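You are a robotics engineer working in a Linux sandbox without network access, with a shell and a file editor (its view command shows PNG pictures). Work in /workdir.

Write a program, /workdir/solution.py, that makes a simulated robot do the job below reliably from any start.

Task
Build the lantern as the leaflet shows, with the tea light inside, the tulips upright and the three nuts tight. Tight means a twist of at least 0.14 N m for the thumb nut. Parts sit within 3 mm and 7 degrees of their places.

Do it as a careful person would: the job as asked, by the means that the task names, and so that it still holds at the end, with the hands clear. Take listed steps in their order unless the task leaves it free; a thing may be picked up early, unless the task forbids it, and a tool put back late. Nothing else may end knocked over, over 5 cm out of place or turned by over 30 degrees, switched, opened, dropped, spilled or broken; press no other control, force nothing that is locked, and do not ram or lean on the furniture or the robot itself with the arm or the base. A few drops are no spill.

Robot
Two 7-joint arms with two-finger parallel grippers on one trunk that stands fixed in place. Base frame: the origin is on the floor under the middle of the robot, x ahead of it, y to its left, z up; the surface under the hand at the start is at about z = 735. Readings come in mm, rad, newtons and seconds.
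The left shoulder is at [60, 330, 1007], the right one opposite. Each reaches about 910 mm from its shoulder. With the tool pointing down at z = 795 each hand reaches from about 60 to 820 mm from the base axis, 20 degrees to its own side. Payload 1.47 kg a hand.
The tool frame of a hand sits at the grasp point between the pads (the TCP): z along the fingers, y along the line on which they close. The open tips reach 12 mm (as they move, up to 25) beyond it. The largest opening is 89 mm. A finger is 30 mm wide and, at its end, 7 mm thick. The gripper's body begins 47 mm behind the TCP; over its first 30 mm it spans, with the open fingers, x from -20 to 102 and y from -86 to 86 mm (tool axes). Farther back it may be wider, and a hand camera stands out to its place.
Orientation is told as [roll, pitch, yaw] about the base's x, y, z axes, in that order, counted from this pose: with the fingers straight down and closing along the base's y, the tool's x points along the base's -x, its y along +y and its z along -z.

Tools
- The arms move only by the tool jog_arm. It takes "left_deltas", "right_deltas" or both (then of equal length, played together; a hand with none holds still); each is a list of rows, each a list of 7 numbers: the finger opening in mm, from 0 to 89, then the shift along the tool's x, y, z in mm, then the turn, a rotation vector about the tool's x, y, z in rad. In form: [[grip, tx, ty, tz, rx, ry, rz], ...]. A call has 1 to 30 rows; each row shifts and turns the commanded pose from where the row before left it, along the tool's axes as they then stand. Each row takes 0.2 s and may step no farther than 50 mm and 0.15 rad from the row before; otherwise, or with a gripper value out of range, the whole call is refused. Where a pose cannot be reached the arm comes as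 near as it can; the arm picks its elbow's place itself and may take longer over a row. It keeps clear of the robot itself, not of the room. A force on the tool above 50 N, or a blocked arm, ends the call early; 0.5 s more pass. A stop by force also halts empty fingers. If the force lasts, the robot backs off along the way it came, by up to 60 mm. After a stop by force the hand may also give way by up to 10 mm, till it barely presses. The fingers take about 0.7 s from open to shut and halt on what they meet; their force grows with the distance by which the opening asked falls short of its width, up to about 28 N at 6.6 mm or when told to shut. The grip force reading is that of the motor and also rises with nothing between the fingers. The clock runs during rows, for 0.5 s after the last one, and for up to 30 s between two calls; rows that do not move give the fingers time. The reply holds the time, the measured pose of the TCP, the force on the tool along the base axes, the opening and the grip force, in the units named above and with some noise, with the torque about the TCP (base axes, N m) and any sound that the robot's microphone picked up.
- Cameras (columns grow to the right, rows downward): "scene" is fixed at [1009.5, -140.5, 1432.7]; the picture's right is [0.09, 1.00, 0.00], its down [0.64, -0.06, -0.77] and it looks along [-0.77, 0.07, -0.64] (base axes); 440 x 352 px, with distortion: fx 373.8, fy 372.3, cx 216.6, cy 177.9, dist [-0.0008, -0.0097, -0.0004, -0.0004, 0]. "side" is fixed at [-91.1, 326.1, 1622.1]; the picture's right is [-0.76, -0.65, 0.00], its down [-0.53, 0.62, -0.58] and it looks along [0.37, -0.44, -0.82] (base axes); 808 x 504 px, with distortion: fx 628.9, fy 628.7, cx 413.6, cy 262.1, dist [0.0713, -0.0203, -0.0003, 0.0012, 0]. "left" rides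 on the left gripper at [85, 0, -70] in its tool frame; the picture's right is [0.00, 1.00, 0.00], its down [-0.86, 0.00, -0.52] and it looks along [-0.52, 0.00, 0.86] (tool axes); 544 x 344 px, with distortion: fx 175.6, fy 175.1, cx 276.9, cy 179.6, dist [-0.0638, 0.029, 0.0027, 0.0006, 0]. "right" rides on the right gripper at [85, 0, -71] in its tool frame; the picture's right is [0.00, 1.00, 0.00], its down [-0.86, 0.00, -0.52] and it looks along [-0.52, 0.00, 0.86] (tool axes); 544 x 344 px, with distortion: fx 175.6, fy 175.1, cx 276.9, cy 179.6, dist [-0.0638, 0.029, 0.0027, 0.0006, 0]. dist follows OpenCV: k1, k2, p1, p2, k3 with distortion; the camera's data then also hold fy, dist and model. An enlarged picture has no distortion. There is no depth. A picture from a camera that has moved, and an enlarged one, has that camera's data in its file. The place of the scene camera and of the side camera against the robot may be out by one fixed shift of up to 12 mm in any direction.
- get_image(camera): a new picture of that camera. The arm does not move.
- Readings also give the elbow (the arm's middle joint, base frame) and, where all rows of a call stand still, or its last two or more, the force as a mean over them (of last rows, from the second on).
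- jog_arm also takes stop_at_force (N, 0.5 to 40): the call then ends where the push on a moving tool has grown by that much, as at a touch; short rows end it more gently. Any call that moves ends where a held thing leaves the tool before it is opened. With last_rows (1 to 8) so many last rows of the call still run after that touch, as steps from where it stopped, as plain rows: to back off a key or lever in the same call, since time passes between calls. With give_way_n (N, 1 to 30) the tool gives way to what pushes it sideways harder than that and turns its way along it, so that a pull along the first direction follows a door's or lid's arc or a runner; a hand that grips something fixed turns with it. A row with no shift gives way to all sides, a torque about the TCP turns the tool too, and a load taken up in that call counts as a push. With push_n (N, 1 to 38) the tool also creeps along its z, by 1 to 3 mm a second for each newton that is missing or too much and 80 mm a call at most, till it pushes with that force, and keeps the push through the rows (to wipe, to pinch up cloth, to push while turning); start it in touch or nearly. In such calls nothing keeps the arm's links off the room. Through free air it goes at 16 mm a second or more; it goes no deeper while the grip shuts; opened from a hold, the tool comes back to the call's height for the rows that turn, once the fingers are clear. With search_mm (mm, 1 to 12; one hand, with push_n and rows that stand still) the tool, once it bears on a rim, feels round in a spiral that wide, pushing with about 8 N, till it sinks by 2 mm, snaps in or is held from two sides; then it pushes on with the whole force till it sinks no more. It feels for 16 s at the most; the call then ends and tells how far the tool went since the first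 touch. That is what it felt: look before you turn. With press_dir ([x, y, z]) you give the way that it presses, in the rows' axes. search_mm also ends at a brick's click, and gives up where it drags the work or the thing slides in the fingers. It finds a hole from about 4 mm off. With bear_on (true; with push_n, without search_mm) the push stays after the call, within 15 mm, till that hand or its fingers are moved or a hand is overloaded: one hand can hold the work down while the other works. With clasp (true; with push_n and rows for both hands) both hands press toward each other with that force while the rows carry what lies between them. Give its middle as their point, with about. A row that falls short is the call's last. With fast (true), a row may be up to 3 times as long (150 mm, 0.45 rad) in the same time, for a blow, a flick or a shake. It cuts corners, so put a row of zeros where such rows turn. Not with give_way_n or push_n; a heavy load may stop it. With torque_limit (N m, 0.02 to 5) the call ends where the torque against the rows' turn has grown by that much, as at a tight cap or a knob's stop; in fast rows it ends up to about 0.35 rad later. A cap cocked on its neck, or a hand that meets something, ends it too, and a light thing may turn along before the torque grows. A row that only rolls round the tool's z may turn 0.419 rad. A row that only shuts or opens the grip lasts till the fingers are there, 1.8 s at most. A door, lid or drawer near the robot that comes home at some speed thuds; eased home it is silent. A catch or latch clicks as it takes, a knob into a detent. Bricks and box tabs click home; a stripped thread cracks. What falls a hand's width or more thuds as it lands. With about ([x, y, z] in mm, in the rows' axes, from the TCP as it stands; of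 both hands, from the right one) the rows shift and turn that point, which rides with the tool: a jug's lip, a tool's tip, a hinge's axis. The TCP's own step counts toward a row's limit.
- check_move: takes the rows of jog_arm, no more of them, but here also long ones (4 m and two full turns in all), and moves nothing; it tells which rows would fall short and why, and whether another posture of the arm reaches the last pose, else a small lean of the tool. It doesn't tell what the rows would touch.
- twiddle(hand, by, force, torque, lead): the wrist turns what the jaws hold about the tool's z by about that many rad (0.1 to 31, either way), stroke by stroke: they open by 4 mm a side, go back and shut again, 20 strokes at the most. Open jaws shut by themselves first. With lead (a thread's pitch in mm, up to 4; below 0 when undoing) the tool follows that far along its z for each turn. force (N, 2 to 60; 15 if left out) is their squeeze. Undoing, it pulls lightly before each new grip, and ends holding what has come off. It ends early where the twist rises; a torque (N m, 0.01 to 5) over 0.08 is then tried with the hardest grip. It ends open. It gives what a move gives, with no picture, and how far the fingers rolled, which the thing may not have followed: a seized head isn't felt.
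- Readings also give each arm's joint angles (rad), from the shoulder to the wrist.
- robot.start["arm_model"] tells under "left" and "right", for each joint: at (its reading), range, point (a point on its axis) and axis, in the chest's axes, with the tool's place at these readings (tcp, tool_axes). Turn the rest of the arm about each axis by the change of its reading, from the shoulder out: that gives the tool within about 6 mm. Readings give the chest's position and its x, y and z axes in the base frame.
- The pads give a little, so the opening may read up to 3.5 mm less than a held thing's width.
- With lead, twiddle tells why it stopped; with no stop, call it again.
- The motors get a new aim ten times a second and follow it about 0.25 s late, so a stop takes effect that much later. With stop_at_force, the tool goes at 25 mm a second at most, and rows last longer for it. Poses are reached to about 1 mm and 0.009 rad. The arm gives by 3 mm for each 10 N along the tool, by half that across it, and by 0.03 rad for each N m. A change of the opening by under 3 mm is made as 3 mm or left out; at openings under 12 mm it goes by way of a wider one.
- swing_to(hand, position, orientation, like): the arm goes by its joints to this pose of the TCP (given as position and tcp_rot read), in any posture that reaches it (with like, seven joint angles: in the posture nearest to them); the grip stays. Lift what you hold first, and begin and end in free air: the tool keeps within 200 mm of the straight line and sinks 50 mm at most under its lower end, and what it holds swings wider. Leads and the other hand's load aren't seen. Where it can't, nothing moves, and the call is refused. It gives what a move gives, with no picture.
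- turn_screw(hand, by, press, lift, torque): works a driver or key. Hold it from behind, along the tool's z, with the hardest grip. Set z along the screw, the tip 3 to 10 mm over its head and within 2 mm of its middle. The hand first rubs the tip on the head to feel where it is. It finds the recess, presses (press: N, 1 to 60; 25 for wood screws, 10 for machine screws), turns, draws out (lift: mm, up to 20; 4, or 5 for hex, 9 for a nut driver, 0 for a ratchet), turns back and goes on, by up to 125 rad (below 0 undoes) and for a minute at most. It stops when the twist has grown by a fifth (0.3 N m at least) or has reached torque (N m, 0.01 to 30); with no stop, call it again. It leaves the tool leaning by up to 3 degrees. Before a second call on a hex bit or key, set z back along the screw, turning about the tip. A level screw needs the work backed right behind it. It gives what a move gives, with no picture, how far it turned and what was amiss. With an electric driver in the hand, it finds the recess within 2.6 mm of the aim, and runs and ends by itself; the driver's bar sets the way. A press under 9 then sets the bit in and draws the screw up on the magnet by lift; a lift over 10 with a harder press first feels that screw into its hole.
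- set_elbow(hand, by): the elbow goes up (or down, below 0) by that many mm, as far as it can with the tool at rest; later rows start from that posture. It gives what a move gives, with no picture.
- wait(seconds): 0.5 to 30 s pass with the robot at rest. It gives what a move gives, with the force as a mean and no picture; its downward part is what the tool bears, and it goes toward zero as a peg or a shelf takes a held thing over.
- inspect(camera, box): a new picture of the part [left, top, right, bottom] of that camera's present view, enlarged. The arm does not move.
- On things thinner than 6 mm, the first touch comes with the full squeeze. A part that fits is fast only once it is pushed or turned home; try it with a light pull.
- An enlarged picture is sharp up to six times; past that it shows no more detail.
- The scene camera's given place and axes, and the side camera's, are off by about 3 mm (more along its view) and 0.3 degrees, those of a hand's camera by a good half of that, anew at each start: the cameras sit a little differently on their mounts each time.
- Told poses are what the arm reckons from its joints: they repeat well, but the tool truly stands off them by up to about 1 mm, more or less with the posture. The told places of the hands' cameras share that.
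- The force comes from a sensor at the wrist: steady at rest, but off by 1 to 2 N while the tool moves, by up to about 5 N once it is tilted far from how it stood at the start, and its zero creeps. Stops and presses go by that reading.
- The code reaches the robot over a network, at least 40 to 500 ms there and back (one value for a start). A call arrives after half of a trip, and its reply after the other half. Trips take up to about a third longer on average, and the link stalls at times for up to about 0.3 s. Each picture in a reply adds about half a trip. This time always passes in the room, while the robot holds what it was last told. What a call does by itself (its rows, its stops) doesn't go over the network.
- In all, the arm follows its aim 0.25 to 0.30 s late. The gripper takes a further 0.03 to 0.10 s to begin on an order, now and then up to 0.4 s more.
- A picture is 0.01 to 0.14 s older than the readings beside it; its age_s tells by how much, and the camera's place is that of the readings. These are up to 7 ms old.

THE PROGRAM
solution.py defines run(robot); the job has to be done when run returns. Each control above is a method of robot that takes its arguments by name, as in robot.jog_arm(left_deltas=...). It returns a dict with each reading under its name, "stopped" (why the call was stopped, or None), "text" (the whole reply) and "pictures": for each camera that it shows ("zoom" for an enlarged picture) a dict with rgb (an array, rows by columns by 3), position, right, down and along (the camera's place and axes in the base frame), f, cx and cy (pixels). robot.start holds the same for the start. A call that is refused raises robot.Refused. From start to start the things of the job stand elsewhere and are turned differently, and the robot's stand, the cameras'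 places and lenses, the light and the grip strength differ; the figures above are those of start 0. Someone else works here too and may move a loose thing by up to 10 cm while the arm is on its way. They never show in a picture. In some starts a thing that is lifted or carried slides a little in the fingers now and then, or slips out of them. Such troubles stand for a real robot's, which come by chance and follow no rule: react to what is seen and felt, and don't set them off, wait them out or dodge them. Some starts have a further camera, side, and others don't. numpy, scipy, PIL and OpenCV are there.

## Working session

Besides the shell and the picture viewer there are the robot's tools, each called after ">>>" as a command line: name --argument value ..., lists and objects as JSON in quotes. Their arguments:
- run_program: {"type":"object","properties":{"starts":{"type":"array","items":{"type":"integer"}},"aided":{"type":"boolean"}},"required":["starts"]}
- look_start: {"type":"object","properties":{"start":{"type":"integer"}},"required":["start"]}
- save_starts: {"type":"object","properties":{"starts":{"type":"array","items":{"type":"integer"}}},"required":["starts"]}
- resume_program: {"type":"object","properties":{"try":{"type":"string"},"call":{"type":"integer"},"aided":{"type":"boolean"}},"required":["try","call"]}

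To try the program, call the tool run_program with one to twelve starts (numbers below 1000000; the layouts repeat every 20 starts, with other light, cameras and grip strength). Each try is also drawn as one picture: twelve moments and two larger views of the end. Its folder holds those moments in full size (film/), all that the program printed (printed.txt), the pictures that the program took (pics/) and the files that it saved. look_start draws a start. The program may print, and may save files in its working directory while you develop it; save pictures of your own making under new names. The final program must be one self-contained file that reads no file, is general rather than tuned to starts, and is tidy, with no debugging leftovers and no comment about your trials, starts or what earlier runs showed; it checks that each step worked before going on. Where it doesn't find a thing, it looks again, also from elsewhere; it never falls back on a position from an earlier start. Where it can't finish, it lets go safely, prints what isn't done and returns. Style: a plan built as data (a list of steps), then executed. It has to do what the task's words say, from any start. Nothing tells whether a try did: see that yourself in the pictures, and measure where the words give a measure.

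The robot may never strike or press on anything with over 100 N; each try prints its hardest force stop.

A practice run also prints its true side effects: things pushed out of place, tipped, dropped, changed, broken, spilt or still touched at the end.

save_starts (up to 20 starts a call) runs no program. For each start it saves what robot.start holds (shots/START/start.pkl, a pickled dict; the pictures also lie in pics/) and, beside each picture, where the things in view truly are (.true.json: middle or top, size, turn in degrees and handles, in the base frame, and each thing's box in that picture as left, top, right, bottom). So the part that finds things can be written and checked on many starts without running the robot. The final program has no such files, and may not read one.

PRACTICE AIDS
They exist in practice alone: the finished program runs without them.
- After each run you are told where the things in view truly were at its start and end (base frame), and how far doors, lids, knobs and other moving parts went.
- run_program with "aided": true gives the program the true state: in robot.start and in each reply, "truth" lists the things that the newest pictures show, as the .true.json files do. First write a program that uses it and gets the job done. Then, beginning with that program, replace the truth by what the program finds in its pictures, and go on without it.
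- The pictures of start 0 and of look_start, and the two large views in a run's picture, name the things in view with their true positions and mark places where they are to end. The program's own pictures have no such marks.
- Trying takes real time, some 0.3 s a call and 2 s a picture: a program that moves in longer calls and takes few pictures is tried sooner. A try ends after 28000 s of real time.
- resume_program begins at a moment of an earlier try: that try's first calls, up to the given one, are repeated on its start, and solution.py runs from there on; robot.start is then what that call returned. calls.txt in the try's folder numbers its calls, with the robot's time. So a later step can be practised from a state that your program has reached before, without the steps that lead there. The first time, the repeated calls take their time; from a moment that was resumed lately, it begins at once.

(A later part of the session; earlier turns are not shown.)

```bash
cd /workdir; cat src/45_crew.py src/50_build.py src/60_plan.py
```

```text
# ---------------------------------------------------------- looking around

CALIBRATION = [(0, 0, 0, 150), (0, 0, 28, 170), (0, 0, 10, 260), (0, 30, 15, 170), (0, -20, 18, 220),
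               (90, 0, 15, 150), (180, 0, 15, 150), (90, 0, 15, 280)]
STATIONS = [((30, -10, 400), (-25, -10, 0), 195), ((30, -260, 400), (-25, -260, 0), 195),
            ((130, -330, 340), (-40, -330, 0), 170), ((200, 230, 340), (-10, 230, 30), 150),
            ((30, 280, 400), (-25, 280, 0), 195), ((130, -60, 340), (-40, -60, 0), 170),
            ((250, 280, 270), (50, 280, 30), 110), ((90, 110, 330), (40, 60, 0), 150)]


class Crew:
    """The two hands, one at work and one parked, and what their cameras find out."""

    def __init__(self, robot):
        self.robot = robot
        self.hands = [Hand(robot, "left"), Hand(robot, "right")]
        self.bench = Bench()
        self.hand, self.surveys, self.tried = None, 0, []

    def use(self, hand):
        """Makes room for a hand by parking the other."""
        if hand is not self.hand:
            self.park(self.hands[hand is self.hands[0]])
            self.hand = hand
        return hand

    def nearer(self, point):
        return min(self.hands, key=lambda hand: distance(hand.shoulder, point) - 120 * (hand is self.hand))

    def rise(self, hand):
        if hand.aim[2, 3] < self.bench.skyline + CRUISE - 10:
            hand.move(self.bench.aloft(hand.aim))

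    def park(self, hand):
        self.rise(hand)
        y = self.bench.board[1, 3] + 390 * hand.side
        hand.swing(shift(380, y, self.bench.top + 380) @ pointing(hand.yaw))

    def travel(self, hand, pose):
        """Swings to a pose, by way of the parking place if there is no direct way."""
        try:
            hand.swing(pose)
        except OutOfReach:
            self.park(hand)
            hand.swing(pose)

    def survey(self, station):
        """A wide view from a station, which stands a little elsewhere each time round."""
        eye, point = apply(self.bench.board, station[:2])
        eye = eye + min(self.surveys, 1) * 30 * direction(137 * self.surveys)
        hand = self.use(self.nearer(point))
        hand.set_grip(WIDE_OPEN)
        hand.swing(shift(eye) @ pointing(180) @ shift(-hand.camera[:3, 3]))
        return hand.look(point, station[2])

    def find_base(self, view):
        fits = []
        for outline in patches(view.masks["dark"]):
            spot = view.on_level(cv2.minEnclosingCircle(outline)[0], self.bench.top + PLATE) - PLATE * Z
            if likeness(outline, view.project(spot + rim(75, PLATE)[:, :3])) > 0.4:
                fits += sweep(view, BASE, [shift(spot) @ yaw for yaw in turned(120, 2)], PLATE * Z, 25, 1.0)
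        if not fits:
            raise Trouble("the lantern's base is not to be seen")
        return refine([view], BASE, best(fits)[1], PLATE * Z, [3, 3, FIXED, FIXED, FIXED, 3])[1]

    def sight_rod(self, hand, point, yaw, lean, slant, away):
        try:
            hand.swing(hand.viewpoint(point, pointing(yaw, lean), slant, away))
        except OutOfReach:
            return None
        view = hand.look(point, 10)
        fits = [refine([view], tip, sweep(view, tip, [shift(point)], 0 * Z, 9, 0.15)[0][1], 0 * Z,
                       [2, 2, 2] + [FIXED] * 3, reach=0.6) for tip in TIPS]
        score, found = best(fits)
        log('rod', round(score, 2), found[:3, 3] - point)
        return (view, view.on_level(view.project(found[:3, 3]), point[2])) if score > 0.3 else None

    def calibrate(self, hand):
        """Learns how the hand's camera sits, and where the rods stand for this arm."""
        lantern, sightings = self.bench.lantern, []
        first = min(range(6), key=lambda k: distance(apply(lantern, rod_top(k)), hand.shoulder))
        tip = apply(lantern, rod_top(first))
        self.use(hand)
        for roll, *rest in CALIBRATION:
            sightings += filter(None, [self.sight_rod(hand, tip, hand.yaw + roll * hand.side, *rest)])
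            tip = crossing(*zip(*sightings)) if sightings else tip
        if len(sightings) < 5:
            raise Trouble("the rods are not to be seen")
        hand.mount, tip = fit_mount(*zip(*sightings))
        if (tip[2] - self.bench.top > (SHORT_ROD + LONG_ROD) / 2) == first % 2:
            lantern, first = lantern @ turn(Z, 60), first - 1
        lantern = shift(tip - apply(lantern, rod_top(first))) @ lantern
        tops = [apply(lantern, rod_top(k)) for k in range(6)]
        found = [(top, self.sight_rod(hand, top, hand.yaw + 45 * hand.side, 0, 0, 150)) for top in tops]
        told, seen = np.array([(top, sighting[1]) for top, sighting in found if sighting]).swapaxes(0, 1)
        spin = np.mean([wrap(heading(a) - heading(b)) for a, b in zip(seen - seen.mean(0), told - told.mean(0))])
        change = shift(seen.mean(0)) @ turn(Z, spin) @ shift(-told.mean(0))
        log('calib', hand.name, hand.mount[:3, 3], rotation_vector(hand.mount) * 1000, change @ lantern, np.linalg.norm(apply(change, told) - seen, axis=1))
        if len(seen) < 4 or abs(apply(change, told) - seen).max() > 1.0:
            raise Trouble("the rods do not stand as on the leaflet")
        hand.lantern = self.bench.lantern = change @ lantern
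        self.bench.top = hand.lantern[2, 3]

    def get_ready(self, step):
        """Finds the board, the lantern's base and the parts."""
        bench = self.bench
        for hand in self.hands:
            with suppress(OutOfReach):
                hand.swing(shift(hand.pose[:3, 3]) @ pointing(hand.yaw))
        bench.find_board([View(self.robot.get_image(camera="scene")["pictures"]["scene"])])
        bench.lantern = self.find_base(self.survey(STATIONS[0]))
        for hand in sorted(self.hands, key=lambda hand: hand is not self.hand):
            self.calibrate(hand)
        self.take_stock()

    def tour(self, stations):
        """Views from those of the stations that can be reached, the working hand's first."""
        views = []
        for station in sorted(stations, key=lambda station: -self.hand.side * station[1][1]):
            with suppress(OutOfReach):
                views.append(self.survey(station))
        return views

    def take_stock(self):
        """Looks the whole bench over afresh, and from more places if a part is missing."""
        bench, views = self.bench, self.tour(STATIONS[:5])
        if not bench.fitted and len(views) == 5:
            bench.find_board(views)
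        bench.take_stock(views)
        if any(map(bench.lacks, KINDS)) or bench.refuted:
            bench.take_stock(views + self.tour(STATIONS[5:]))
        self.surveys += 1
        log('stock', [(p.kind.name[:4], p.merit, p.middle.round(), round(angle(p.pose[:3, 2], Z))) for p in self.bench.loose])

    def views_of(self, hand, part, spare, retry):
        """Two pictures of a part, from either side."""
        height = self.bench.skyline + CRUISE - hand.camera[2, 3] - part.middle[2]
        height = max(height, 3.2 * part.kind.size, 110)
        bearing = heading(part.pose[:3, 0]) + 90 + 25 * wrap(retry, 3)
        toward = apply(hand.aim, hand.camera[:3, 3]) - part.middle
        bearing += 180 * (direction(bearing) @ toward < 0)
        return [hand.peer([part.middle + height * (Z + out * direction(bearing + side + veer))
                           for out, veer in product((0.27, 0.12), (0, 45, -45))],
                          part.middle, part.kind.size * 0.8 + spare) for side in (0, 180)]

    def measure(self, part):
        """Takes a close look at a loose part; tells whether it is there."""
        for _ in range(3):
            expected = part.middle
            views = self.views_of(self.use(self.nearer(expected)), part, 20, self.surveys - 1)
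            if not self.bench.pinpoint(views, part):
                return False
            if distance(part.middle, expected) < 15:
                return True
        return False

    def find(self, kind):
        """Gives the loose parts of a kind one by one; then looks again, from elsewhere."""
        bench = self.bench
        for again in (False, True):
            if again:
                self.take_stock()
            parts = [part for part in bench.loose if part.kind is kind]
            parts.sort(key=lambda part: (not bench.on_lantern(part), not part.upright,
                                         distance(part.middle, bench.lantern[:3, 3])))
            for part in filter(bench.loose.__contains__, parts):
                if self.measure(part):
                    bench.confirm(part)
                    yield part
                else:
                    bench.loose.remove(part)
                    bench.refuted.append(part)

    def seen_at(self, kind, seat, retry):
        """The part that shows at a seat, or None."""
        part = Part(kind, seat)
        views = self.views_of(self.hand, part, 8, retry)
        edges = kind.edges[kind.edges[:, 2] > kind.height - 2] if kind.height > 70 else kind.edges
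        freedom = [2, 2, 3, 1, 1, 5 if kind.period else FIXED]
        guesses = [raised(seat, up) @ turn(Z, yaw) for up in (0, 3, 6)
                   for yaw in ((0, 15, 30, -15) if kind is POST else (0,))]
        fits = [refine(views, edges, guess, kind.middle, freedom) for guess in guesses]
        score, pose = best([(fits[0][0] + 0.08, fits[0][1]), *fits])
        log('check', kind.name, score, fits[0][0], apply(pose, kind.middle) - part.middle, np.degrees(rotation_vector(pose @ inverse(seat))), true_offset(kind, seat), keep=(kind.name, seat))
        return Part(kind, pose) if score > 0.32 else None


# ---------------------------------------------------------------- the work

ATTEMPTS, HOME = 7, 1.8
NUDGES = [(0, 0), (1, 0), (-1, 0), (0, 1.5), (0, -1.5), (2, 0), (-2, 0), *product((1, -1), (1.5, -1.5))]
TIGHT, PITCH = 0.2, 0.8


class Builder(Crew):
    """Carries out the steps of the plan."""

    def reach_for(self, part, move):
        """Brings the fingers to a part, after a last look that it is still there."""
        hand, kind = self.use(move.hand), part.kind
        part.pose = move.origin
        aloft, near, tool = move.approach(self.bench, kind)
        hand.set_grip(move.opening)
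        self.travel(hand, aloft)
        hand.move(near)
        log('pick', hand.name, tool, 'hold', kind.holds.index(move.hold), move.opening, 'cost', move.cost, 'to', move.goal @ move.grip)
        hidden = move.hold.width < 3
        if not hidden and not lies_there(hand.look(part.middle, kind.size + 6), part):
            raise Trouble("it has been moved")
        if hand.feel(tool, 6, 5) and distance(hand.pose[:3, 3], tool[:3, 3]) > 4:
            raise Trouble("the fingers met something on their way down")

    def drag(self, part, move):
        hand = move.hand
        hand.feel(raised(hand.aim, -20), 3)
        log('drag', hand.pose, hand.force)
        rows = hand.rows_to(move.goal @ inverse(move.origin) @ hand.aim, 3)
        hand.jog(hand.still(3) + rows, push_n=5, press_dir=hand.downward)
        log('dragged', hand.pose, hand.force)
        self.let_go(hand)
        part.pose = move.goal

    def pick(self, part, move):
        """Shuts the fingers on a part and draws it up."""
        hand, width, tool = move.hand, move.hold.width, move.origin @ move.grip
        if self.bench.headroom(apply(tool, gripper_points(width))) < 0.5:
            hand.scrape_shut(width)
        else:
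            hand.set_grip(0)
        log('grip', hand.opening, hand.force, (inverse(hand.pose) @ tool)[:3, 3])
        if abs(hand.opening - width) > min(4.5, 0.6 * width):
            raise Trouble("the fingers did not get hold of it")
        miss = inverse(hand.pose) @ tool
        miss = shift(miss[:3, 3] * (X + Z)) @ twist(rotation_vector(miss) * Y)
        hand.load = Load(part, move.hold, miss @ inverse(move.grip), hand.opening)
        self.bench.loose.remove(part)
        if not self.bench.on_lantern(part):
            self.bench.holders.append(part.holder)
        hand.move(raised(hand.aim, 25), pace=10)

    def look_in_hand(self, hand):
        """Sees how the held part sits in the fingers now."""
        load, kind = hand.load, hand.load.part.kind
        thought = hand.pose @ load.held
        view = hand.look(apply(thought, kind.middle), kind.size + (20 if kind.sheet else 10))
        score, pose = locate_held(view, kind, thought, load.hold)
        log('in hand', score, (inverse(hand.pose) @ pose - load.held)[:3, 3], np.degrees(rotation_vector(inverse(hand.pose) @ pose @ inverse(load.held))), hand.opening, true_offset(kind, thought), keep=(kind.name, load.held, kind.holds.index(load.hold)))
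        if kind.sheet and load.hold is kind.holds[0]:
            pose = raised(thought, -hand.above(pose))
        if score > 0.3:
            load.held = inverse(hand.pose) @ pose

    def lift(self, hand):
        hand.move(hand.placing(self.bench.lifted(hand.load.part.kind, hand.aim @ hand.load.held)))

    def bring(self, hand, goal):
        """Carries the held part to a place above its goal."""
        self.lift(hand)
        self.travel(hand, hand.placing(self.bench.lifted(hand.load.part.kind, goal)))

    def lower(self, hand, goal, entry):
        """Lowers the held part home, feeling round wherever it catches."""
        kind, hold = hand.load.part.kind, hand.load.hold
        self.look_in_hand(hand)
        hand.settle(hand.placing(raised(goal, entry + 5)))
        if kind.sheet and hold is not kind.holds[0]:
            return self.ease_in(hand, goal)
        for _ in range(3):
            touched = hand.feel(raised(hand.aim, -hand.above(goal) - 4), 5, 2.5)
            log('lower', touched, (hand.pose @ hand.load.held)[:3, 3] - goal[:3, 3], hand.force)
            if hand.above(goal) > HOME:
                self.look_in_hand(hand)
            before = hand.above(goal)
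            if before < HOME:
                return True
            stopped = hand.jog(hand.still(8), push_n=6, search_mm=4, press_dir=hand.downward)
            hand.aim = shift(hand.pose[:3, 3]) @ attitude(hand.placing(goal))
            log('search', stopped, (hand.pose @ hand.load.held)[:3, 3] - goal[:3, 3], hand.force)
            if before - 1.5 < hand.above(goal) < min(entry - 30, kind.bite):
                return True
        return False

    def ease_in(self, hand, goal):
        """Lowers a sheet that would swivel in the fingers if it were pressed."""
        caught = hand.feel(raised(hand.aim, -9), 3, 0.5)
        log('ease', caught, (hand.pose @ hand.load.held)[:3, 3] - goal[:3, 3], hand.force)
        if not caught:
            hand.feel(raised(hand.aim, -hand.above(goal) - 4), 5, 2.5)
            self.look_in_hand(hand)
        return not caught and distance((hand.pose @ hand.load.held)[:3, 3], goal[:3, 3]) < 12

    def let_go(self, hand):
        hand.load = None
        hand.set_grip(hand.opening + RELEASE_ROOM)
        hand.move(hand.aim @ shift(0, 0, -40), pace=15)
        self.rise(hand)
        hand.set_grip(WIDE_OPEN)

    def put_down(self, hand, goal):
        kind = hand.load.part.kind
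        self.bring(hand, goal)
        hand.move(hand.placing(raised(goal, 15 + kind.bite)))
        hand.feel(hand.placing(raised(goal, -1)), 4, 3)
        log('rest', goal, 'tool', hand.pose, hand.above(goal))
        self.let_go(hand)
        self.bench.loose.append(Part(kind, goal))

    def fetch(self, step):
        """Takes up the step's part, first setting it down elsewhere if it lies awkwardly."""
        for _ in range(5):
            for part in self.find(step.kind):
                move = Planner(self.bench, self.hands, part, step.seat, self.tried).best()
                if move:
                    break
                log('no move')
            else:
                raise Trouble(f"no {step.kind.name} is to be seen where the fingers can get at it")
            self.tried.append(move)
            self.reach_for(part, move)
            if move.hold is DRAG:
                self.drag(part, move)
                continue
            self.pick(part, move)
            if move.fitting:
                return move
            self.put_down(move.hand, move.goal)
        raise Trouble("it does not come to lie well")

    def install(self, step):
        """Fetches a part, sets it in its place and looks that it sits there."""
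        move = self.fetch(step)
        hand = move.hand
        entry = (hand.lantern @ step.seat)[2, 3] + step.entry - move.goal[2, 3]
        with self.mishaps(step):
            self.bring(hand, move.goal)
            for nudge in NUDGES:
                if self.lower(hand, move.goal @ shift(nudge, 0), entry):
                    break
                self.lift(hand)
            else:
                raise Trouble("it does not go down into its place")
            self.let_go(hand)
        self.bench.fitted.append(self.check(step))

    def tighten(self, step):
        """Runs a nut down its thread till the twist tells that it is tight."""
        place, hold = step.place(self.bench.lantern), step.kind.holds[0]
        nut = min(self.bench.fitted, key=lambda part: distance(part.middle, place))
        hand = self.use(self.nearer(place))
        yaw = turn(Z, hand.yaw + 45 * hand.side)
        tool = raised(shift((hand.lantern @ step.seat)[:3, 3]) @ yaw @ hold.tool(), 1.5)
        hand.set_grip(hold.release)
        self.travel(hand, raised(tool, CRUISE))
        hand.settle(raised(tool, 25))
        for _ in range(7):
            if hand.feel(shift(tool[:3, 3]) @ pointing(hand.facing), 6, 5):
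                raise Trouble("the fingers met something beside the nut")
            stopped = hand.twiddle(by=13, force=15, torque=TIGHT, lead=PITCH)
            log('twiddle', hand.pose, hand.pose[:3, 3] - tool[:3, 3], hand.opening, {k: v for k, v in hand.reading.items() if not k.startswith(('left_', 'right_', 'chest', 'truth', 'text', 'pict'))})
            if stopped and "torque" in stopped:
                self.let_go(hand)
                nut.pose = self.check(step).pose
                return
        raise Trouble("it does not get tight")

    def check(self, step):
        """The step's part as it is seen in its seat; one that sits askew counts as loose."""
        kind, seat = step.kind, self.hand.lantern @ step.seat
        part = self.seen_at(kind, seat, 0) or self.seen_at(kind, seat, 1)
        if part is None:
            raise Trouble("it is not in its place")
        askew = np.degrees(np.linalg.norm(rotation_vector(part.pose @ inverse(seat))))
        if distance(part.middle, apply(seat, kind.middle)) > step.play or askew > 6:
            self.bench.loose.append(part)
            raise Trouble("it sits askew")
        return Part(kind, seat)

    def withdraw(self):
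        """Puts back what the working hand holds, and takes the hand clear."""
        hand = self.hand
        with suppress(*self.faults):
            if hand.load:
                self.put_down(hand, hand.load.part.pose)
        with suppress(*self.faults):
            if hand.load:
                hand.feel(raised(hand.aim, TABLE - hand.aim[2, 3]), 4, 5)
        with suppress(*self.faults):
            self.let_go(hand)

    @property
    def faults(self):
        return Trouble, self.robot.Refused  #DEV
        return Trouble, self.robot.Refused, ValueError, IndexError, cv2.error

    @contextmanager
    def mishaps(self, step):
        try:
            yield
        except self.faults as fault:
            print(f"{step.title}: {fault}")
            log('TROUBLE', fault, self.hand.reading['stopped'], self.hand.pose)
            self.robot.get_image(camera=self.hand.name)  #DEV
            if self.hand:
                self.withdraw()

    def carry_out(self, step):
        """Tries a step, looking round afresh after each failure; tells whether it is done."""
        self.tried = []
        for attempt in range(ATTEMPTS):
            log('==', step.title, round(self.hands[0].reading['clock'] if not self.hand else self.hand.reading['clock']))
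            with self.mishaps(step):
                if attempt and step.action is Builder.install:
                    self.take_stock()
                step.action(self, step)
                return True
        return False

    def finish(self):
        """Takes both hands clear of the work."""
        with suppress(*self.faults):
            if self.hand:
                self.park(self.hand)


# ---------------------------------------------------------------- the plan

@dataclass(frozen=True, eq=False)
class Step:
    title: str
    action: Callable
    kind: Kind = None
    seat: np.ndarray = None  # in the lantern's frame
    entry: float = 0.0       # how far above the seat the part begins to engage
    play: float = 2.7        # how far from the seat the part may be seen afterwards

    def place(self, lantern):
        return apply(lantern @ self.seat, self.kind.middle)


def corner(index, height):
    return turn(Z, 60 * index) @ shift(ROD_CIRCLE, 0, height) @ turn(Z, 30)


def side(index, height):
    """The side that follows a corner anticlockwise, seen from above."""
    return turn(Z, 60 * index + 30) @ shift(ROD_CIRCLE * np.sqrt(0.75), 0, height) @ turn(Z, 90)


INSTALL, TIGHTEN = Builder.install, Builder.tighten
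SLOT, THREAD = POST_TOP - LEDGE, 5.5

PLAN = [
    Step("find the base and the parts", Builder.get_ready),
    Step("cup on the pedestal", INSTALL, CUP, shift(0, 0, PEDESTAL), 4),
    Step("tea light in the cup", INSTALL, TEA_LIGHT, shift(0, 0, PEDESTAL + 2), 10, 3.5),
    *[Step(f"post {k + 1}", INSTALL, POST, corner(k, PLATE), rod_top(k)[2] - PLATE)
      for k in range(6)],
    *[Step(f"blue panel {k + 1}", INSTALL, BLUE_PANEL, side(2 * k + 1, LEDGE), SLOT)
      for k in range(3)],
    *[Step(f"yellow panel {k + 1}", INSTALL, YELLOW_PANEL, side(2 * k, LEDGE), SLOT)
      for k in range(3)],
    Step("top ring", INSTALL, RING, shift(0, 0, POST_TOP), LONG_ROD - POST_TOP),
    *[Step(f"nut {k + 1} on its rod", INSTALL, NUT, corner(2 * k, RING_TOP + THREAD), 6.5, 4.0)
      for k in range(3)],
    *[Step(f"nut {k + 1} tight", TIGHTEN, NUT, corner(2 * k, RING_TOP)) for k in range(3)],
    *[Step(f"nut {k + 1} still tight", TIGHTEN, NUT, corner(2 * k, RING_TOP)) for k in range(2)],
    Step("roof", INSTALL, ROOF, shift(0, 0, RING_TOP - 7), 8, 3.5),
]


def run(robot):
    builder = Builder(robot)
    undone = list(dropwhile(builder.carry_out, PLAN))
    builder.finish()
    if undone:
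        print("Not done:", ", ".join(step.title for step in undone))
```

```bash
cd /workdir; sed -n 283,303p src/20_vision.py; cat dev/rec.py dev/off.py dev/build.sh dev/show.sh dev/sub.py dev/strip.py dev/drop.py; ls dev; ls runs | tail -30
```

```text
    return best(refine([view], edges, guess, kind.middle, freedom, view.tool, 0.8)
                for _, guess in best(sweep(view, edges, guesses, kind.middle, 1.2, 0.4), 4))


def cover(views, kind, seeds):
    """The pose in which a part covers most of its colour, found by trial and error."""
    chance, count = np.random.default_rng(0), 1500
    spots, turns = chance.choice(seeds, count), Rotation.random(count, chance)
    for step in np.geomspace(0.4, 0.02, 16):
        spots = spots + chance.normal(0, 0.6 * step * kind.size, (count, 3))
        turns = Rotation.from_rotvec(chance.normal(0, step, (count, 3))) * turns
        points = (kind.body - kind.middle) @ turns.inv().as_matrix() + spots[:, None]
        scores = np.minimum(points[..., 2].min(1) - TABLE, 0) * 10
        for view in views:
            uv = view.project(points)
            spread = (uv - uv.mean(1, keepdims=True)) / view.pixels_per_mm(seeds[0])
            area = np.sqrt(abs(np.linalg.det(spread.swapaxes(1, 2) @ spread))) / uv.shape[1]
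            scores += area * sample(view.evidence[kind.colour], uv).mean(1)
        fittest = np.repeat(np.argsort(-scores)[:count // 6], 6)
        spots, turns = spots[fittest], turns[fittest]
    return shift(spots[0]) @ twist(turns[0].as_rotvec()) @ shift(-kind.middle)


# ---- dev recorder
import pickle as _pk, time as _tm
_out=open('out.txt','w',buffering=1);_keep={}
def log(*a,keep=None):
    def f(x):
        if isinstance(x,np.ndarray):
            if x.shape==(4,4):
                if x[2,2]<-.3: return f"<{f(x[:3,3])} yaw{(heading(x[:3,1])-90)%360:.0f} lean{np.degrees(np.arcsin(x[2,0])):.0f}/{np.degrees(np.arcsin(x[2,1])):.0f}>"
                return f"<{f(x[:3,3])} tilt{angle(x[:3,2],Z):.1f}@{heading(x[:3,2]):.0f} yaw{heading(x[:3,0]):.1f}>"
            return '['+' '.join(f'{v:.1f}' for v in x.ravel())+']'
        if isinstance(x,(list,tuple)): return '('+' '.join(map(f,x))+')'
        if isinstance(x,float): return f'{x:.2f}'
        return str(x)
    if keep is not None: _keep[len(_R.log)-1]=(a[0],keep)
    print(len(_R.log)-1,*map(f,a),file=_out)
class _Rec:
    def __init__(s,robot): s.r=robot; s.start=robot.start; s.Refused=robot.Refused; s.log=[('start',{},robot.start)]
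    def __getattr__(s,n):
        f=getattr(s.r,n)
        def g(**kw):
            try: r=f(**kw)
            except s.Refused as e:
                s.log.append((n,kw,str(e))); log('REFUSED',n,e); raise
            q=dict(r);q['pictures']={k:dict(p,rgb=cv2.imencode('.png',p['rgb'])[1].ravel()) for k,p in r.get('pictures',{}).items()}
            s.log.append((n,kw,q))
            for k in r:
                if 'leant' in k: print('   !! call',len(s.log)-1,k,r[k])
                if 'leant' in k or 'sound' in k or 'heard' in k: log('!!',k,r[k])
            return r
        return g
_NM={'candle cup':'cup','tea light':'tea light','corner post':'post','blue tulip panel':'blue panel','yellow tulip panel':'yellow panel','top ring':'ring','lantern roof':'roof'}
def true_offset(kind,pose):
    m=apply(pose,kind.middle);c=[t for t in _R.log[-1][2].get('truth',[]) if _NM.get(t['name'])==kind.name and distance(t['centre'],m)<60]
    if not c: return ''
    t=min(c,key=lambda t:distance(t['centre'],m));return ('true',t['centre']-m,t.get('tilt'))
def scene_zoom(robot,p):
    u,v=View(_R.log[3][2]['pictures']['scene'] if 'scene' in _R.log[3][2]['pictures'] else robot.get_image(camera='scene')['pictures']['scene']).project(p)
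    robot.inspect(camera='scene',box=[int(u-37),int(v-30),int(u+37),int(v+30)])
_states={};_co=Builder.carry_out
def _carry(self,step):
    globals()['_B']=self;globals()['_step']=step
    if not self.hand: return _co(self,step)
    b=self.bench;d=dict(vars(b));d['holders']=list(d['holders'])
    for k in('loose','fitted','refuted'): d[k]=[(p.kind.name,p.pose,p.merit) for p in d[k]]
    _states[step.title]=dict(call=sum(isinstance(x[2],dict) for x in _R.log)-1,bench=d,hands=[(h.mount,h.lantern) for h in self.hands],hand=self.hand.name)
    _pk.dump(_states,open('states.pkl','wb'))
    return _co(self,step)
Builder.carry_out=_carry
_run=run
def run(robot):
    R=_Rec(robot); globals()['_R']=R
    try: _run(R)
    finally:
        log('cpu',_tm.process_time())
        _pk.dump(R.log,open('log.pkl','wb'));_pk.dump(_keep,open('keep.pkl','wb'))
import sys,pickle,json,glob,time; sys.path.insert(0,'/workdir/dev')
import sol
from sol import *
from vis import save,gam
np.set_printoptions(suppress=True,linewidth=200,precision=2)
def loadlog(run):
    L=pickle.load(open(f'/workdir/runs/{run}/log.pkl','rb'))
    for n,kw,r in L:
        if isinstance(r,dict):
            for p in r.get('pictures',{}).values():
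                if p['rgb'].ndim==1: p['rgb']=cv2.imdecode(p['rgb'],1)
    return L
def toolpose(r,n):
    return shift(r[n+'_position'])@twist(Rotation.from_euler('xyz',r[n+'_tcp_rot']).as_rotvec())@FINGERS_DOWN
def views(L,mounts={}):
    V={};last=L[0][2]
    for i,(n,kw,r) in enumerate(L):
        if not isinstance(r,dict): continue
        if 'left_position' in r: last=r
        if n in('inspect','get_image'):
            c=kw['camera'];p=list(r['pictures'].values())[0]
            V[i]=View(p,toolpose(last,c),last[c+'_width'],mounts.get(c,np.eye(4))) if c in('left','right') else View(p)
            V[i].cam=c
    return V
def draw(v,edges,pose,crop=True,n=400,g=0.6,size=400):
    im=gam(v.rgb,g);P,uv,nn=v.outline(edges,pose,n)
    if len(P)==0: return cv2.resize(im,(size,size*346//544))
    o=np.zeros(2);s=size/544
    if crop:
        lo,hi=uv.min(0),uv.max(0);c=(lo+hi)/2;h=(hi-lo).max()/2*1.15+4;o=c-h;s=size/(2*h)
        im=cv2.warpAffine(im,np.array([[s,0,-o[0]*s],[0,s,-o[1]*s]]),(size,size),flags=cv2.INTER_CUBIC)
    else: im=cv2.warpAffine(im,np.array([[s,0,0],[0,s,0]]),(size,int(346*s)),flags=cv2.INTER_CUBIC)
    for u in (uv-o)*s:
        x,y=np.rint(u).astype(int)
        if 0<=y<im.shape[0] and 0<=x<im.shape[1]: im[y,x]=(255,0,255)
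    return im
def pp(T):
    return f"{T[:3,3]} up{T[:2,2]*1000} yaw{heading(T[:3,0]):.2f}"
def flat(v,T,half,s,grid=0,g=.6):
    n=int(2*half*s);q=(np.arange(n)-(n-1)/2)/s
    A,B=np.meshgrid(q,q,indexing='ij');im=gam(v.sample(v.project(apply(T,np.stack([A,B,0*A],-1)))),g)
    if grid:
        o=im.copy()
        for k in range(-int(half/grid),int(half/grid)+1):
            j=int(round((n-1)/2+k*grid*s));col=(255,0,0) if k%5==0 else (0,255,255)
            cv2.line(o,(j,0),(j,n),col);cv2.line(o,(0,j),(n,j),col)
        im=cv2.addWeighted(im,.8,o,.2,0)
    return im
def rzmap(vs,poses,rs,zs,section=None,near=0):
    """edge energy for rims of scale r at height z"""
    sec=CIRCLE if section is None else section
    a,b=sec,np.roll(sec,-1,0);k=max(1,120//len(sec));f=((np.arange(k)+.5)/k)[:,None,None]
    q=(a+(b-a)*f).reshape(-1,2);t=np.tile(unit(b-a),(k,1));M=0
    R,Zz=np.meshgrid(rs,zs)
    for v,T in zip(vs,poses):
        g=cv2.GaussianBlur(v.rgb,(0,0),.7);gx,gy=(cv2.Scharr(g,cv2.CV_32F,k,1-k)/32 for k in(1,0))
        P=apply(T,np.concatenate([R.reshape(-1,1,1)*q,np.broadcast_to(Zz.reshape(-1,1,1),(R.size,len(q),1))],-1))
        uv=v.project(P);d=unit(v.project(P+np.pad(t,[(0,0),(0,1)])@T[:3,:3].T*.1)-uv);uv=uv.astype(np.float32)
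        sx,sy=(cv2.remap(m,uv[...,0],uv[...,1],cv2.INTER_LINEAR) for m in(gx,gy))
        e=np.linalg.norm(sx*d[...,1:]-sy*d[...,:1],axis=2)-np.linalg.norm(sx*d[...,:1]+sy*d[...,1:],axis=2)
        M=M+np.sqrt(np.sqrt(np.maximum(e,0)).mean(1)).reshape(R.shape)
    return M/len(vs)
def peaks(M,rs,zs,n=8):
    from scipy.ndimage import maximum_filter
    i,j=np.nonzero(M==maximum_filter(M,7));o=np.argsort(-M[i,j])[:n]
    return ' '.join(f"(r{rs[j[k]]:.1f} z{zs[i[k]]:.1f} {M[i[k],j[k]]:.2f})" for k in o)
def bundle(fn,par,groups,its=10,reach=1.0,fitmount=True,psig=1.0,tilt=1e-4,verbose=True,zsig=50):
    """groups: list of dict(views, pose, mount). par: dict name->value"""
    from scipy.spatial import cKDTree
    names=list(par);x=np.array([par[k] for k in names],float);x0=x.copy();n=len(x)
    for w in np.geomspace(reach,.35,its):
        E=fn(**dict(zip(names,x)));tree=cKDTree(E[:,:3])
        D=[]
        for k in range(n):
            for eps in(1e-6,-1e-6):
                F=fn(**dict(zip(names,x+eps*np.eye(n)[k])))
                if F.shape==E.shape: break
            D.append((F[:,:3]-E[:,:3])/eps if F.shape==E.shape else 0*E[:,:3])
        D=np.array(D).reshape(n,len(E),3)
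        N=n+12*len(groups);H=np.zeros((N,N));b=np.zeros(N);H[:n,:n]=np.eye(n)/psig**2;b[:n]=(x0-x)/psig**2;sc=[]
        for gi,g in enumerate(groups):
            o=n+12*gi;sg=np.r_[50,50,zsig,tilt,tilt,1,[1.5 if fitmount else 1e-5]*3,[.003 if fitmount else 1e-8]*3]
            H[o:o+12,o:o+12]+=np.diag(sg**-2.)
            if fitmount: b[o+6:o+12]-=np.r_[g['mount'][:3,3],rotation_vector(g['mount'])]/sg[6:]**2
            T=g['pose']
            for v in g['views']:
                v.pose=v.told@g['mount'];P,W,m,wt=edge_equations(v,E,T,w);sc.append(wt.sum())
                if not len(P): continue
                idx=tree.query(apply(inverse(T),P))[1];J=np.zeros((len(P),N))
                J[:,:n]=np.einsum('kij,ij->ik',D[:,idx],W@T[:3,:3]);J[:,o:o+3]=W;J[:,o+3:o+6]=np.cross(P-T[:3,3],W)
                J[:,o+6:o+9]=-W@v.pose[:3,:3];J[:,o+9:o+12]=-np.cross(P-v.eye,W)@v.pose[:3,:3]
                H+=J.T*wt@J/.05**2;b+=J.T*wt@m/.05**2
        d=np.linalg.solve(H,b);x+=d[:n]
        for gi,g in enumerate(groups):
            e=d[n+12*gi:];g['pose']=shift(e[:3])@about(g['pose'][:3,3],twist(e[3:6]))@g['pose'];g['mount']=g['mount']@shift(e[6:9])@twist(e[9:12])
    if verbose:
        print({k:round(float(v),2) for k,v in zip(names,x)},'score',np.array(sc))
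        for g in groups: print('  ',pp(g['pose']),'mount',g['mount'][:3,3],rotation_vector(g['mount'])*1000)
    return dict(zip(names,x))
NM={'candle cup':'cup','tea light':'tea light','corner post':'post','blue tulip panel':'blue panel','yellow tulip panel':'yellow panel','top ring':'ring','lantern roof':'roof'}
K={k.name:k for k in KINDS}
sol.log=lambda *a,**k:None
def outlines(run): return open(f'/workdir/runs/{run}/out.txt').read().split('\n')
def mounts(run):
    import re
    M={}
    for l in outlines(run):
        if ' calib ' in l:
            a,b=[np.array(x.split(),float) for x in re.findall(r'\[(.*?)\]',l)[:2]];M[l.split()[2]]=shift(a)@twist(b/1000)
    return M
def truth(L,i,name,p):
    c=[t for t in L[i][2].get('truth',[]) if NM.get(t['name'])==name]
    return min(c,key=lambda t:distance(t['centre'],p)) if c else dict(centre=p,tilt=0,yaw=0)
class _R: pass
def restore(run,title,L=None):
    st=pickle.load(open(f'/workdir/runs/{run}/states.pkl','rb'))[title]
    s0=L[0][2] if L else loadlog(run)[0][2]
    r=_R();r.start=s0;r.get_image=lambda camera:s0
    B=Builder(r);d=st['bench']
    for k in('loose','fitted','refuted'): d[k]=[Part(K[n],p,m) for n,p,m in d.get(k,[])]
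    d['holders']=[Part(K[h[0]],h[1]).holder if isinstance(h,tuple) else h for h in d['holders']]
    vars(B.bench).update(d)
    for h,(m,l) in zip(B.hands,st['hands']): h.mount,h.lantern=m,l
    return B
def keeps(run): return pickle.load(open(f'/workdir/runs/{run}/keep.pkl','rb'))
def ft(T): return f"{T[:3,3].round()} y{(heading(T[:3,1])-90)%360:.0f} l{angle(T[:3,2],-Z):.0f}"
def fp(T): return f"{T[:3,3].round(1)} t{angle(T[:3,2],Z):.1f}@{heading(T[:3,2]):.0f} y{heading(T[:3,0]):.1f}"
class Run:
    """lazy access to a run's pictures"""
    def __init__(s,run):
        s.run=run;s.L=pickle.load(open(f'/workdir/runs/{run}/log.pkl','rb'));s.M=mounts(run);s.K=keeps(run);s.ids=[i for i,x in enumerate(s.L) if x[0] in('inspect','get_image') and isinstance(x[2],dict)]
        for p in s.L[0][2]['pictures'].values():
            if p['rgb'].ndim==1: p['rgb']=cv2.imdecode(p['rgb'],1)
        try: s.M=dict(zip(('left','right'),[m for m,l in list(pickle.load(open(f'/workdir/runs/{run}/states.pkl','rb')).values())[0]['hands']]))
        except Exception: pass
    def view(s,i):
        n,kw,r=s.L[i];c=kw['camera'];p=dict(list(r['pictures'].values())[0]);p['rgb']=cv2.imdecode(p['rgb'],1)
        last=next(x[2] for x in s.L[i::-1] if isinstance(x[2],dict) and 'left_position' in x[2])
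        v=View(p,toolpose(last,c),last[c+'_width'],s.M.get(c,np.eye(4))) if c in('left','right') else View(p);v.cam=c;v.i=i;return v
    def last(s,i,n=1): return [s.view(j) for j in [j for j in s.ids if j<=i][-n:]]
    def kept(s,what,name=None): return [(i,k) for i,(w,k) in s.K.items() if w==what and (name is None or name in k[0])]
    def truth(s,i,name,p): return truth(s.L,i,name,p)
    def builder(s,title): return restore(s.run,title,s.L)
#!/bin/bash
cd /workdir; cat src/*.py "$@" > solution.py; cat src/*.py > dev/sol.py; python3 -c "compile(open('solution.py').read(),'s','exec')"
#!/bin/bash
# show.sh RUN FROM_PATTERN TO_PATTERN [width]
awk "/== $2/{f=1} /== $3/{f=0} f" /workdir/runs/$1/out.txt | grep -v " stock \| rod " | sed 's/stopped in row [0-9]* ([a-z]* hand): //; s/; the commanded pose is now the measured one//; s/it sank and bears again, or is held from two sides/sank/; s/\.0\b//g' | cut -c1-${4:-170}
import os
def sub(f,a,b,n=1):
    if not os.path.exists(f): f=f'/workdir/src/{f}.py'
    s=open(f).read()
    if a not in s: print('!!! NOT FOUND',f,a[:90]); return
    open(f,'w').write(s.replace(a,b) if n==0 else s.replace(a,b,n))
from off import *
def tile(R,i,size=230,overlay=True,which=0):
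    w,k=R.K[i];kind=K[k[0]]
    V=R.last(i,2 if w in('measure','check') else 1);v=V[min(which,len(V)-1)]
    pose=k[2] if w=='measure' else v.tool@k[1] if w=='in hand' else k[1]
    c=v.project(apply(pose,kind.middle));h=v.pixels_per_mm(apply(pose,kind.middle))*(kind.size+14);s=size/2/h
    im=cv2.warpAffine(gam(v.rgb,.6),np.array([[s,0,-(c[0]-h)*s],[0,s,-(c[1]-h)*s]]),(size,size),flags=cv2.INTER_AREA)
    if overlay:
        for u in (v.outline(kind.edges,pose,300)[1]-c+h)*s: cv2.circle(im,tuple(np.rint(u).astype(int).tolist()),0,(255,0,255),1)
    cv2.putText(im,f'{R.run[9:]} {i} {w}',(2,12),0,.42,(255,0,0),1);return im
def sheet(ims,f='/tmp/a.png',n=7):
    ims=list(ims)
    while len(ims)%n and len(ims)>n: ims.append(0*ims[0])
    save(f,np.vstack([np.hstack(ims[k:k+n]) for k in range(0,len(ims),n)]))
if __name__=='__main__':
    ims=[]
    for a in sys.argv[1:]:
        run,*rng=a.split(':');R=Run(run)
        for r in rng:
            lo,hi=(map(int,r.split('-')) if '-' in r else (int(r),)*2)
            ims+=[tile(R,i) for i in R.K if lo<=i<=hi]
    sheet(ims)
# ---- dev: deliberate releases in mid-carry, to practise the recovery
_rng=np.random.default_rng();_bring=Builder.bring;_dropped=set()
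def _bring2(self,hand,goal):
    kind=hand.load.part.kind
    if _step.title in _dropped or not DROP(_step,_rng): return _bring(self,hand,goal)
    _dropped.add(_step.title)
    a=hand.placing(self.bench.lifted(kind,hand.aim@hand.load.held));hand.move(a)
    b=hand.placing(self.bench.lifted(kind,goal));f=_rng.uniform(.05,.85)
    c=shift(a[:3,3]+f*(b-a)[:3,3])@twist(np.clip(f*rotation_vector(b@inverse(a)),-.6,.6))@attitude(a)
    rows=hand.rows_to(c,35);load,hand.load=hand.load,None;hand.grip=min(89,load.width+25)
    for r in rows[-2:]: r[0]=hand.grip
    hand.jog(rows);log('INJECTED DROP',f,hand.pose)
    raise Trouble('injected drop')
Builder.bring=_bring2
build.sh
drop.py
firstgo.py
lib0.py
meas.py
mont.py
names.py
off.py
plan.py
py
rec.py
show.sh
sol.py
stock.py
stops.py
strip.py
sub.py
t1.py
t2.py
t3.py
t4.py
vis.py
zone.py
011_start0
011_start10
011_start17
011_start4
012_start0
012_start17
012_start4
013_start1
013_start4
014_start0
014_start1
014_start10
014_start17
014_start4
014_start7
015_start2
015_start5
015_start8
016_start11
016_start12
016_start13
016_start14
016_start15
016_start16
016_start18
016_start19
016_start28
016_start3
016_start6
016_start9
```

```bash
cd /workdir; dev/show.sh 016_start19 "top ring" "zzz" 190 | grep -v "last look\| grip \| measure" | head -90
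```

```text
1086 == top ring 2256
1096 pick right <[535 -269.3 773.3] yaw151 lean-0/-0> hold 0 48.00 cost 0.74 to <[548.2 -96.2 871.3] yaw210 lean-0/-0>
1105 in hand 0.81 [-0.5 0.9 -0.3] [0.3 0 -0.3] 27.50 (true [-1.7 -1.1 0.1] 0)
1108 lower True [0.8 0.2 2.1] [-0.6 0.5 -2.1]
1110 in hand 0.79 [-0.6 0.4 0] [0 -0.1 -0.1] 27.50 (true [-2.9 -0 -0.2] 0)
1111 search sank [0 -1.1 2.5] [-0.5 0.2 -1.8]
1112 lower True [0.3 -1.1 2.5] [-0.5 0.4 -2.5]
1114 in hand 0.79 [0.6 -0.1 0.3] [-0.5 -0.3 -0.1] 27.50 (true [-1.5 0.3 -0.6] 0)
1115 search None [0.2 -1.5 2.3] [-0.4 2.1 4.1]
1116 lower True [0.3 -1.4 2.3] [0.1 1.2 -1.4]
1118 in hand 0.74 [0.2 0.4 0.1] [-0.8 -0.9 0.5] 27.90 (true [-2.4 0.7 -0.4] 0)
1119 search None [-0.1 -1.4 1.8] [5.1 6.8 0.3]
1120 TROUBLE it slipped out of the fingers the held thing left the tool <[547.4 -99.1 920.3] yaw215 lean2/-1>
1130 check ring 0.68 0.60 [-0.5 -1.9 2.1] [-0.3 -0 2.2] (true [-3.1 -1.8 1.9] 0)
1130 TROUBLE it sits askew None <[498.9 -123.7 1022.6] yaw300 lean-0/0>
1134 == top ring 2356
1177 pick right <[469.7 -54.8 873.2] yaw272 lean0/-0> hold 1 48.00 cost 0.53 to <[470.1 -51.2 871.3] yaw270 lean0/-0>
1186 in hand 0.85 [0.9 1.3 -0.1] [0 -0.1 -0.3] 27.50 (true [-1.6 -0 0.3] 0)
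1189 lower True [0.1 0.4 21.2] [-0.6 0.4 -2.4]
1191 in hand 0.85 [-0.1 -0 -0.2] [0.1 -0.2 -0.1] 27.50 (true [-2.2 -1.2 -0.3] 0)
1192 search sank [0.8 -2.6 16.4] [-1 0.2 -1.7]
1193 lower True [1.1 -2.3 16.5] [-0.7 0.4 -2.1]
1195 in hand 0.80 [0.1 0.1 -0.8] [-1.2 0.6 0] 27.50 (true [-1.9 -1.3 0.5] 8)
1196 search sank [0.7 -2.9 16.2] [0.5 1 -1.9]
1197 lower True [0.8 -2.9 16.2] [-1.3 0.3 -0.8]
1199 in hand 0.79 [-0.2 -0 0.3] [0.6 -0.5 -0.1] 27.50 (true [-2.2 -1.5 -1.2] 11)
1200 search None [0.7 -0.9 9.5] [-4.4 4.7 4]
1201 TROUBLE the arm fell short None <[460.9 -65.8 918.7] yaw271 lean6/7>
1206 rest <[521.7 -52.8 847] tilt0@-23 yaw92.3> tool <[468.7 -54.4 875.5] yaw272 lean0/-0> 2.90
1218 check ring 0.61 0.53 [-0.4 -1.3 2.1] [-0.1 -0.1 2.4] (true [-2.1 -1.8 1.9] 0)
1227 pick right <[441.3 -243.7 774] yaw225 lean-0/-0> hold 0 40.00 cost 0.84 to <[522.1 10.8 886.6] yaw255 lean0/-0>
1236 in hand 0.71 [0.1 1.3 -1.3] [-0 0.1 -0] 19.70 
1239 lower True [0.5 0.1 8] [-0.8 0.5 -0.1]
1241 in hand 0.71 [0.4 0.3 -0.4] [-0 0.1 0] 19.70 
1242 search sank [-1.7 -0.2 2.2] [0.3 0.4 -0.3]
1243 lower True [-1.7 -0.2 2.1] [-0.2 0.4 0.1]
1245 in hand 0.73 [-0.1 -0.4 0.3] [-0 0.1 0] 19.70 
1254 check nut 0.30 0.18 [-1.1 -0.2 6.3] [0.3 -0.5 -0] 
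1260 check nut 0.22 0.14 [-0.7 0.2 0.3] [0.1 -0.1 -0] 
1260 TROUBLE it is not in its place None <[614.6 -2.5 922.1] yaw330 lean-0/0>
1308 pick left <[519.6 9.3 887.6] yaw105 lean-0/0> hold 0 40.00 cost 0.88 to <[520.5 10.5 888.4] yaw105 lean-0/0>
1317 in hand 0.70 [-0.5 -0.8 0.2] [0 0.1 -0] 20.70 
1320 lower True [0.8 -0.5 6] [-0.8 1.1 1.4]
1322 in hand 0.72 [0.5 0.3 -0] [-0 0.1 0] 20.70 
1323 search sank [-2.4 -1.3 -0.3] [0.4 0.9 1.3]
1324 lower True [-2.4 -1.3 -0.4] [0.1 1.1 1.3]
1333 check nut 0.36 0.15 [-1.3 -0.3 3.9] [0.2 -0.1 0] 
1333 TROUBLE it sits askew None <[507.9 100.6 922.1] yaw120 lean0/0>
1367 pick right <[434 -427.4 774.8] yaw219 lean-7/-0> hold 0 40.00 cost 1.00 to <[521.7 10.6 886.8] yaw210 lean-0/-0>
1376 in hand 0.36 [0.9 1.1 -0.6] [0 0 -0] 20.10 
1379 lower True [-0.3 -0.3 12.7] [-0.6 0.7 0.3]
1381 in hand 0.64 [0.9 -0.1 -1.1] [-0 0.1 0] 19.00 
1382 search None [0.9 0.4 13.5] [-0.6 -2.6 5.3]
1383 lower True [-0.5 0.8 13.5] [-0.6 0 -0.3]
1385 in hand 0.67 [0.2 0.2 -0.5] [-0 0.4 0.1] 19.00 
1386 search None [-0.7 1.4 14] [-0.3 -2.5 5.5]
1387 lower True [-1.1 2.2 13.9] [-0.6 -0.1 0.2]
1389 in hand 0.68 [0.2 0.1 -0.4] [-0.1 0.4 0.1] 19.00 
1390 search None [-1.8 2.3 14.1] [-1.1 -3 7.1]
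1391 TROUBLE the arm fell short None <[514.9 14.6 917.5] yaw210 lean-0/0>
1396 rest <[431.6 -429.4 746.8] tilt7.4@39 yaw-140.6> tool <[432.3 -427.4 774.9] yaw220 lean-8/-0> 2.66
1409 check nut 0.34 0.17 [-0.7 -1 6] [0.9 -0.1 0] 
1409 TROUBLE it sits askew None <[509.4 100.6 921.9] yaw120 lean-0/-0>
1457 pick left <[519.8 9.3 886.7] yaw151 lean-0/-0> hold 0 40.00 cost 1.08 to <[520.5 10.5 888.4] yaw150 lean-0/-0>
1462 TROUBLE it slipped out of the fingers the held thing left the tool <[520.3 9 912.9] yaw151 lean0/-0>
1496 pick right <[431 -430.5 774.1] yaw182 lean-0/-0> hold 0 40.00 cost 1.00 to <[522.1 10.8 886.6] yaw300 lean0/-0>
1505 in hand 0.73 [-0.8 0.8 -1.8] [-0.1 -0 -0] 20.10 
1508 lower True [0.1 -0.3 12.5] [-0.3 0.7 0.2]
1510 in hand 0.70 [-0.6 0.1 -1.1] [-0 0 0.1] 19.70 
1511 search None [1.3 -1.9 13.6] [0.9 0.8 5]
1512 lower True [0.3 -2.3 13.7] [0 0.6 0.4]
1514 in hand 0.74 [0.1 0.1 0.1] [-0 0 0] 19.00 
1515 search None [-3 1.3 13.5] [-2.4 -1.9 6.4]
1516 lower True [-3 1.3 13.5] [-0.6 -0.4 2.8]
1518 in hand 0.66 [0.3 -0 -0.5] [-0 0.1 0] 19.00 
1519 search None [-4.7 2.4 13.9] [-1.6 -1 6.2]
1522 in hand 0.73 [-0.2 0.1 0.3] [-0 0 0] 19.00 
1530 lower True [0.1 0.3 14] [-1.9 1 1.4]
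1532 in hand 0.69 [-0.1 -0.1 -0.6] [-0 0.1 0] 19.00 
1533 search None [-0.5 -4.9 13.6] [0.7 -2.1 6.2]
1534 lower True [-0.5 -5 13.6] [-0.7 1.2 1.8]
1536 in hand 0.68 [-0.5 0.3 0.7] [-0 0 -0.1] 19.00 
1537 search None [-0.2 -3.4 13.7] [-2.4 -1.7 5.8]
1538 lower True [-0.2 -3.1 13.6] [-0.9 0.1 2.7]
1540 in hand 0.73 [0.5 -0.2 0] [-0 0.1 0] 19.00 
1541 search None [-0.8 -5.9 13.5] [-0.1 -1.7 5]
1544 in hand 0.73 [0.3 0.1 -0.5] [-0 0.1 0] 19.00 
1547 lower True [0.7 0.2 14.3] [-0.9 0.4 0.2]
1549 in hand 0.74 [-0.1 0.1 -0.4] [-0 0 0] 19.00 
1550 search None [0.3 -5.3 14.2] [0.3 -1.7 5.3]
```

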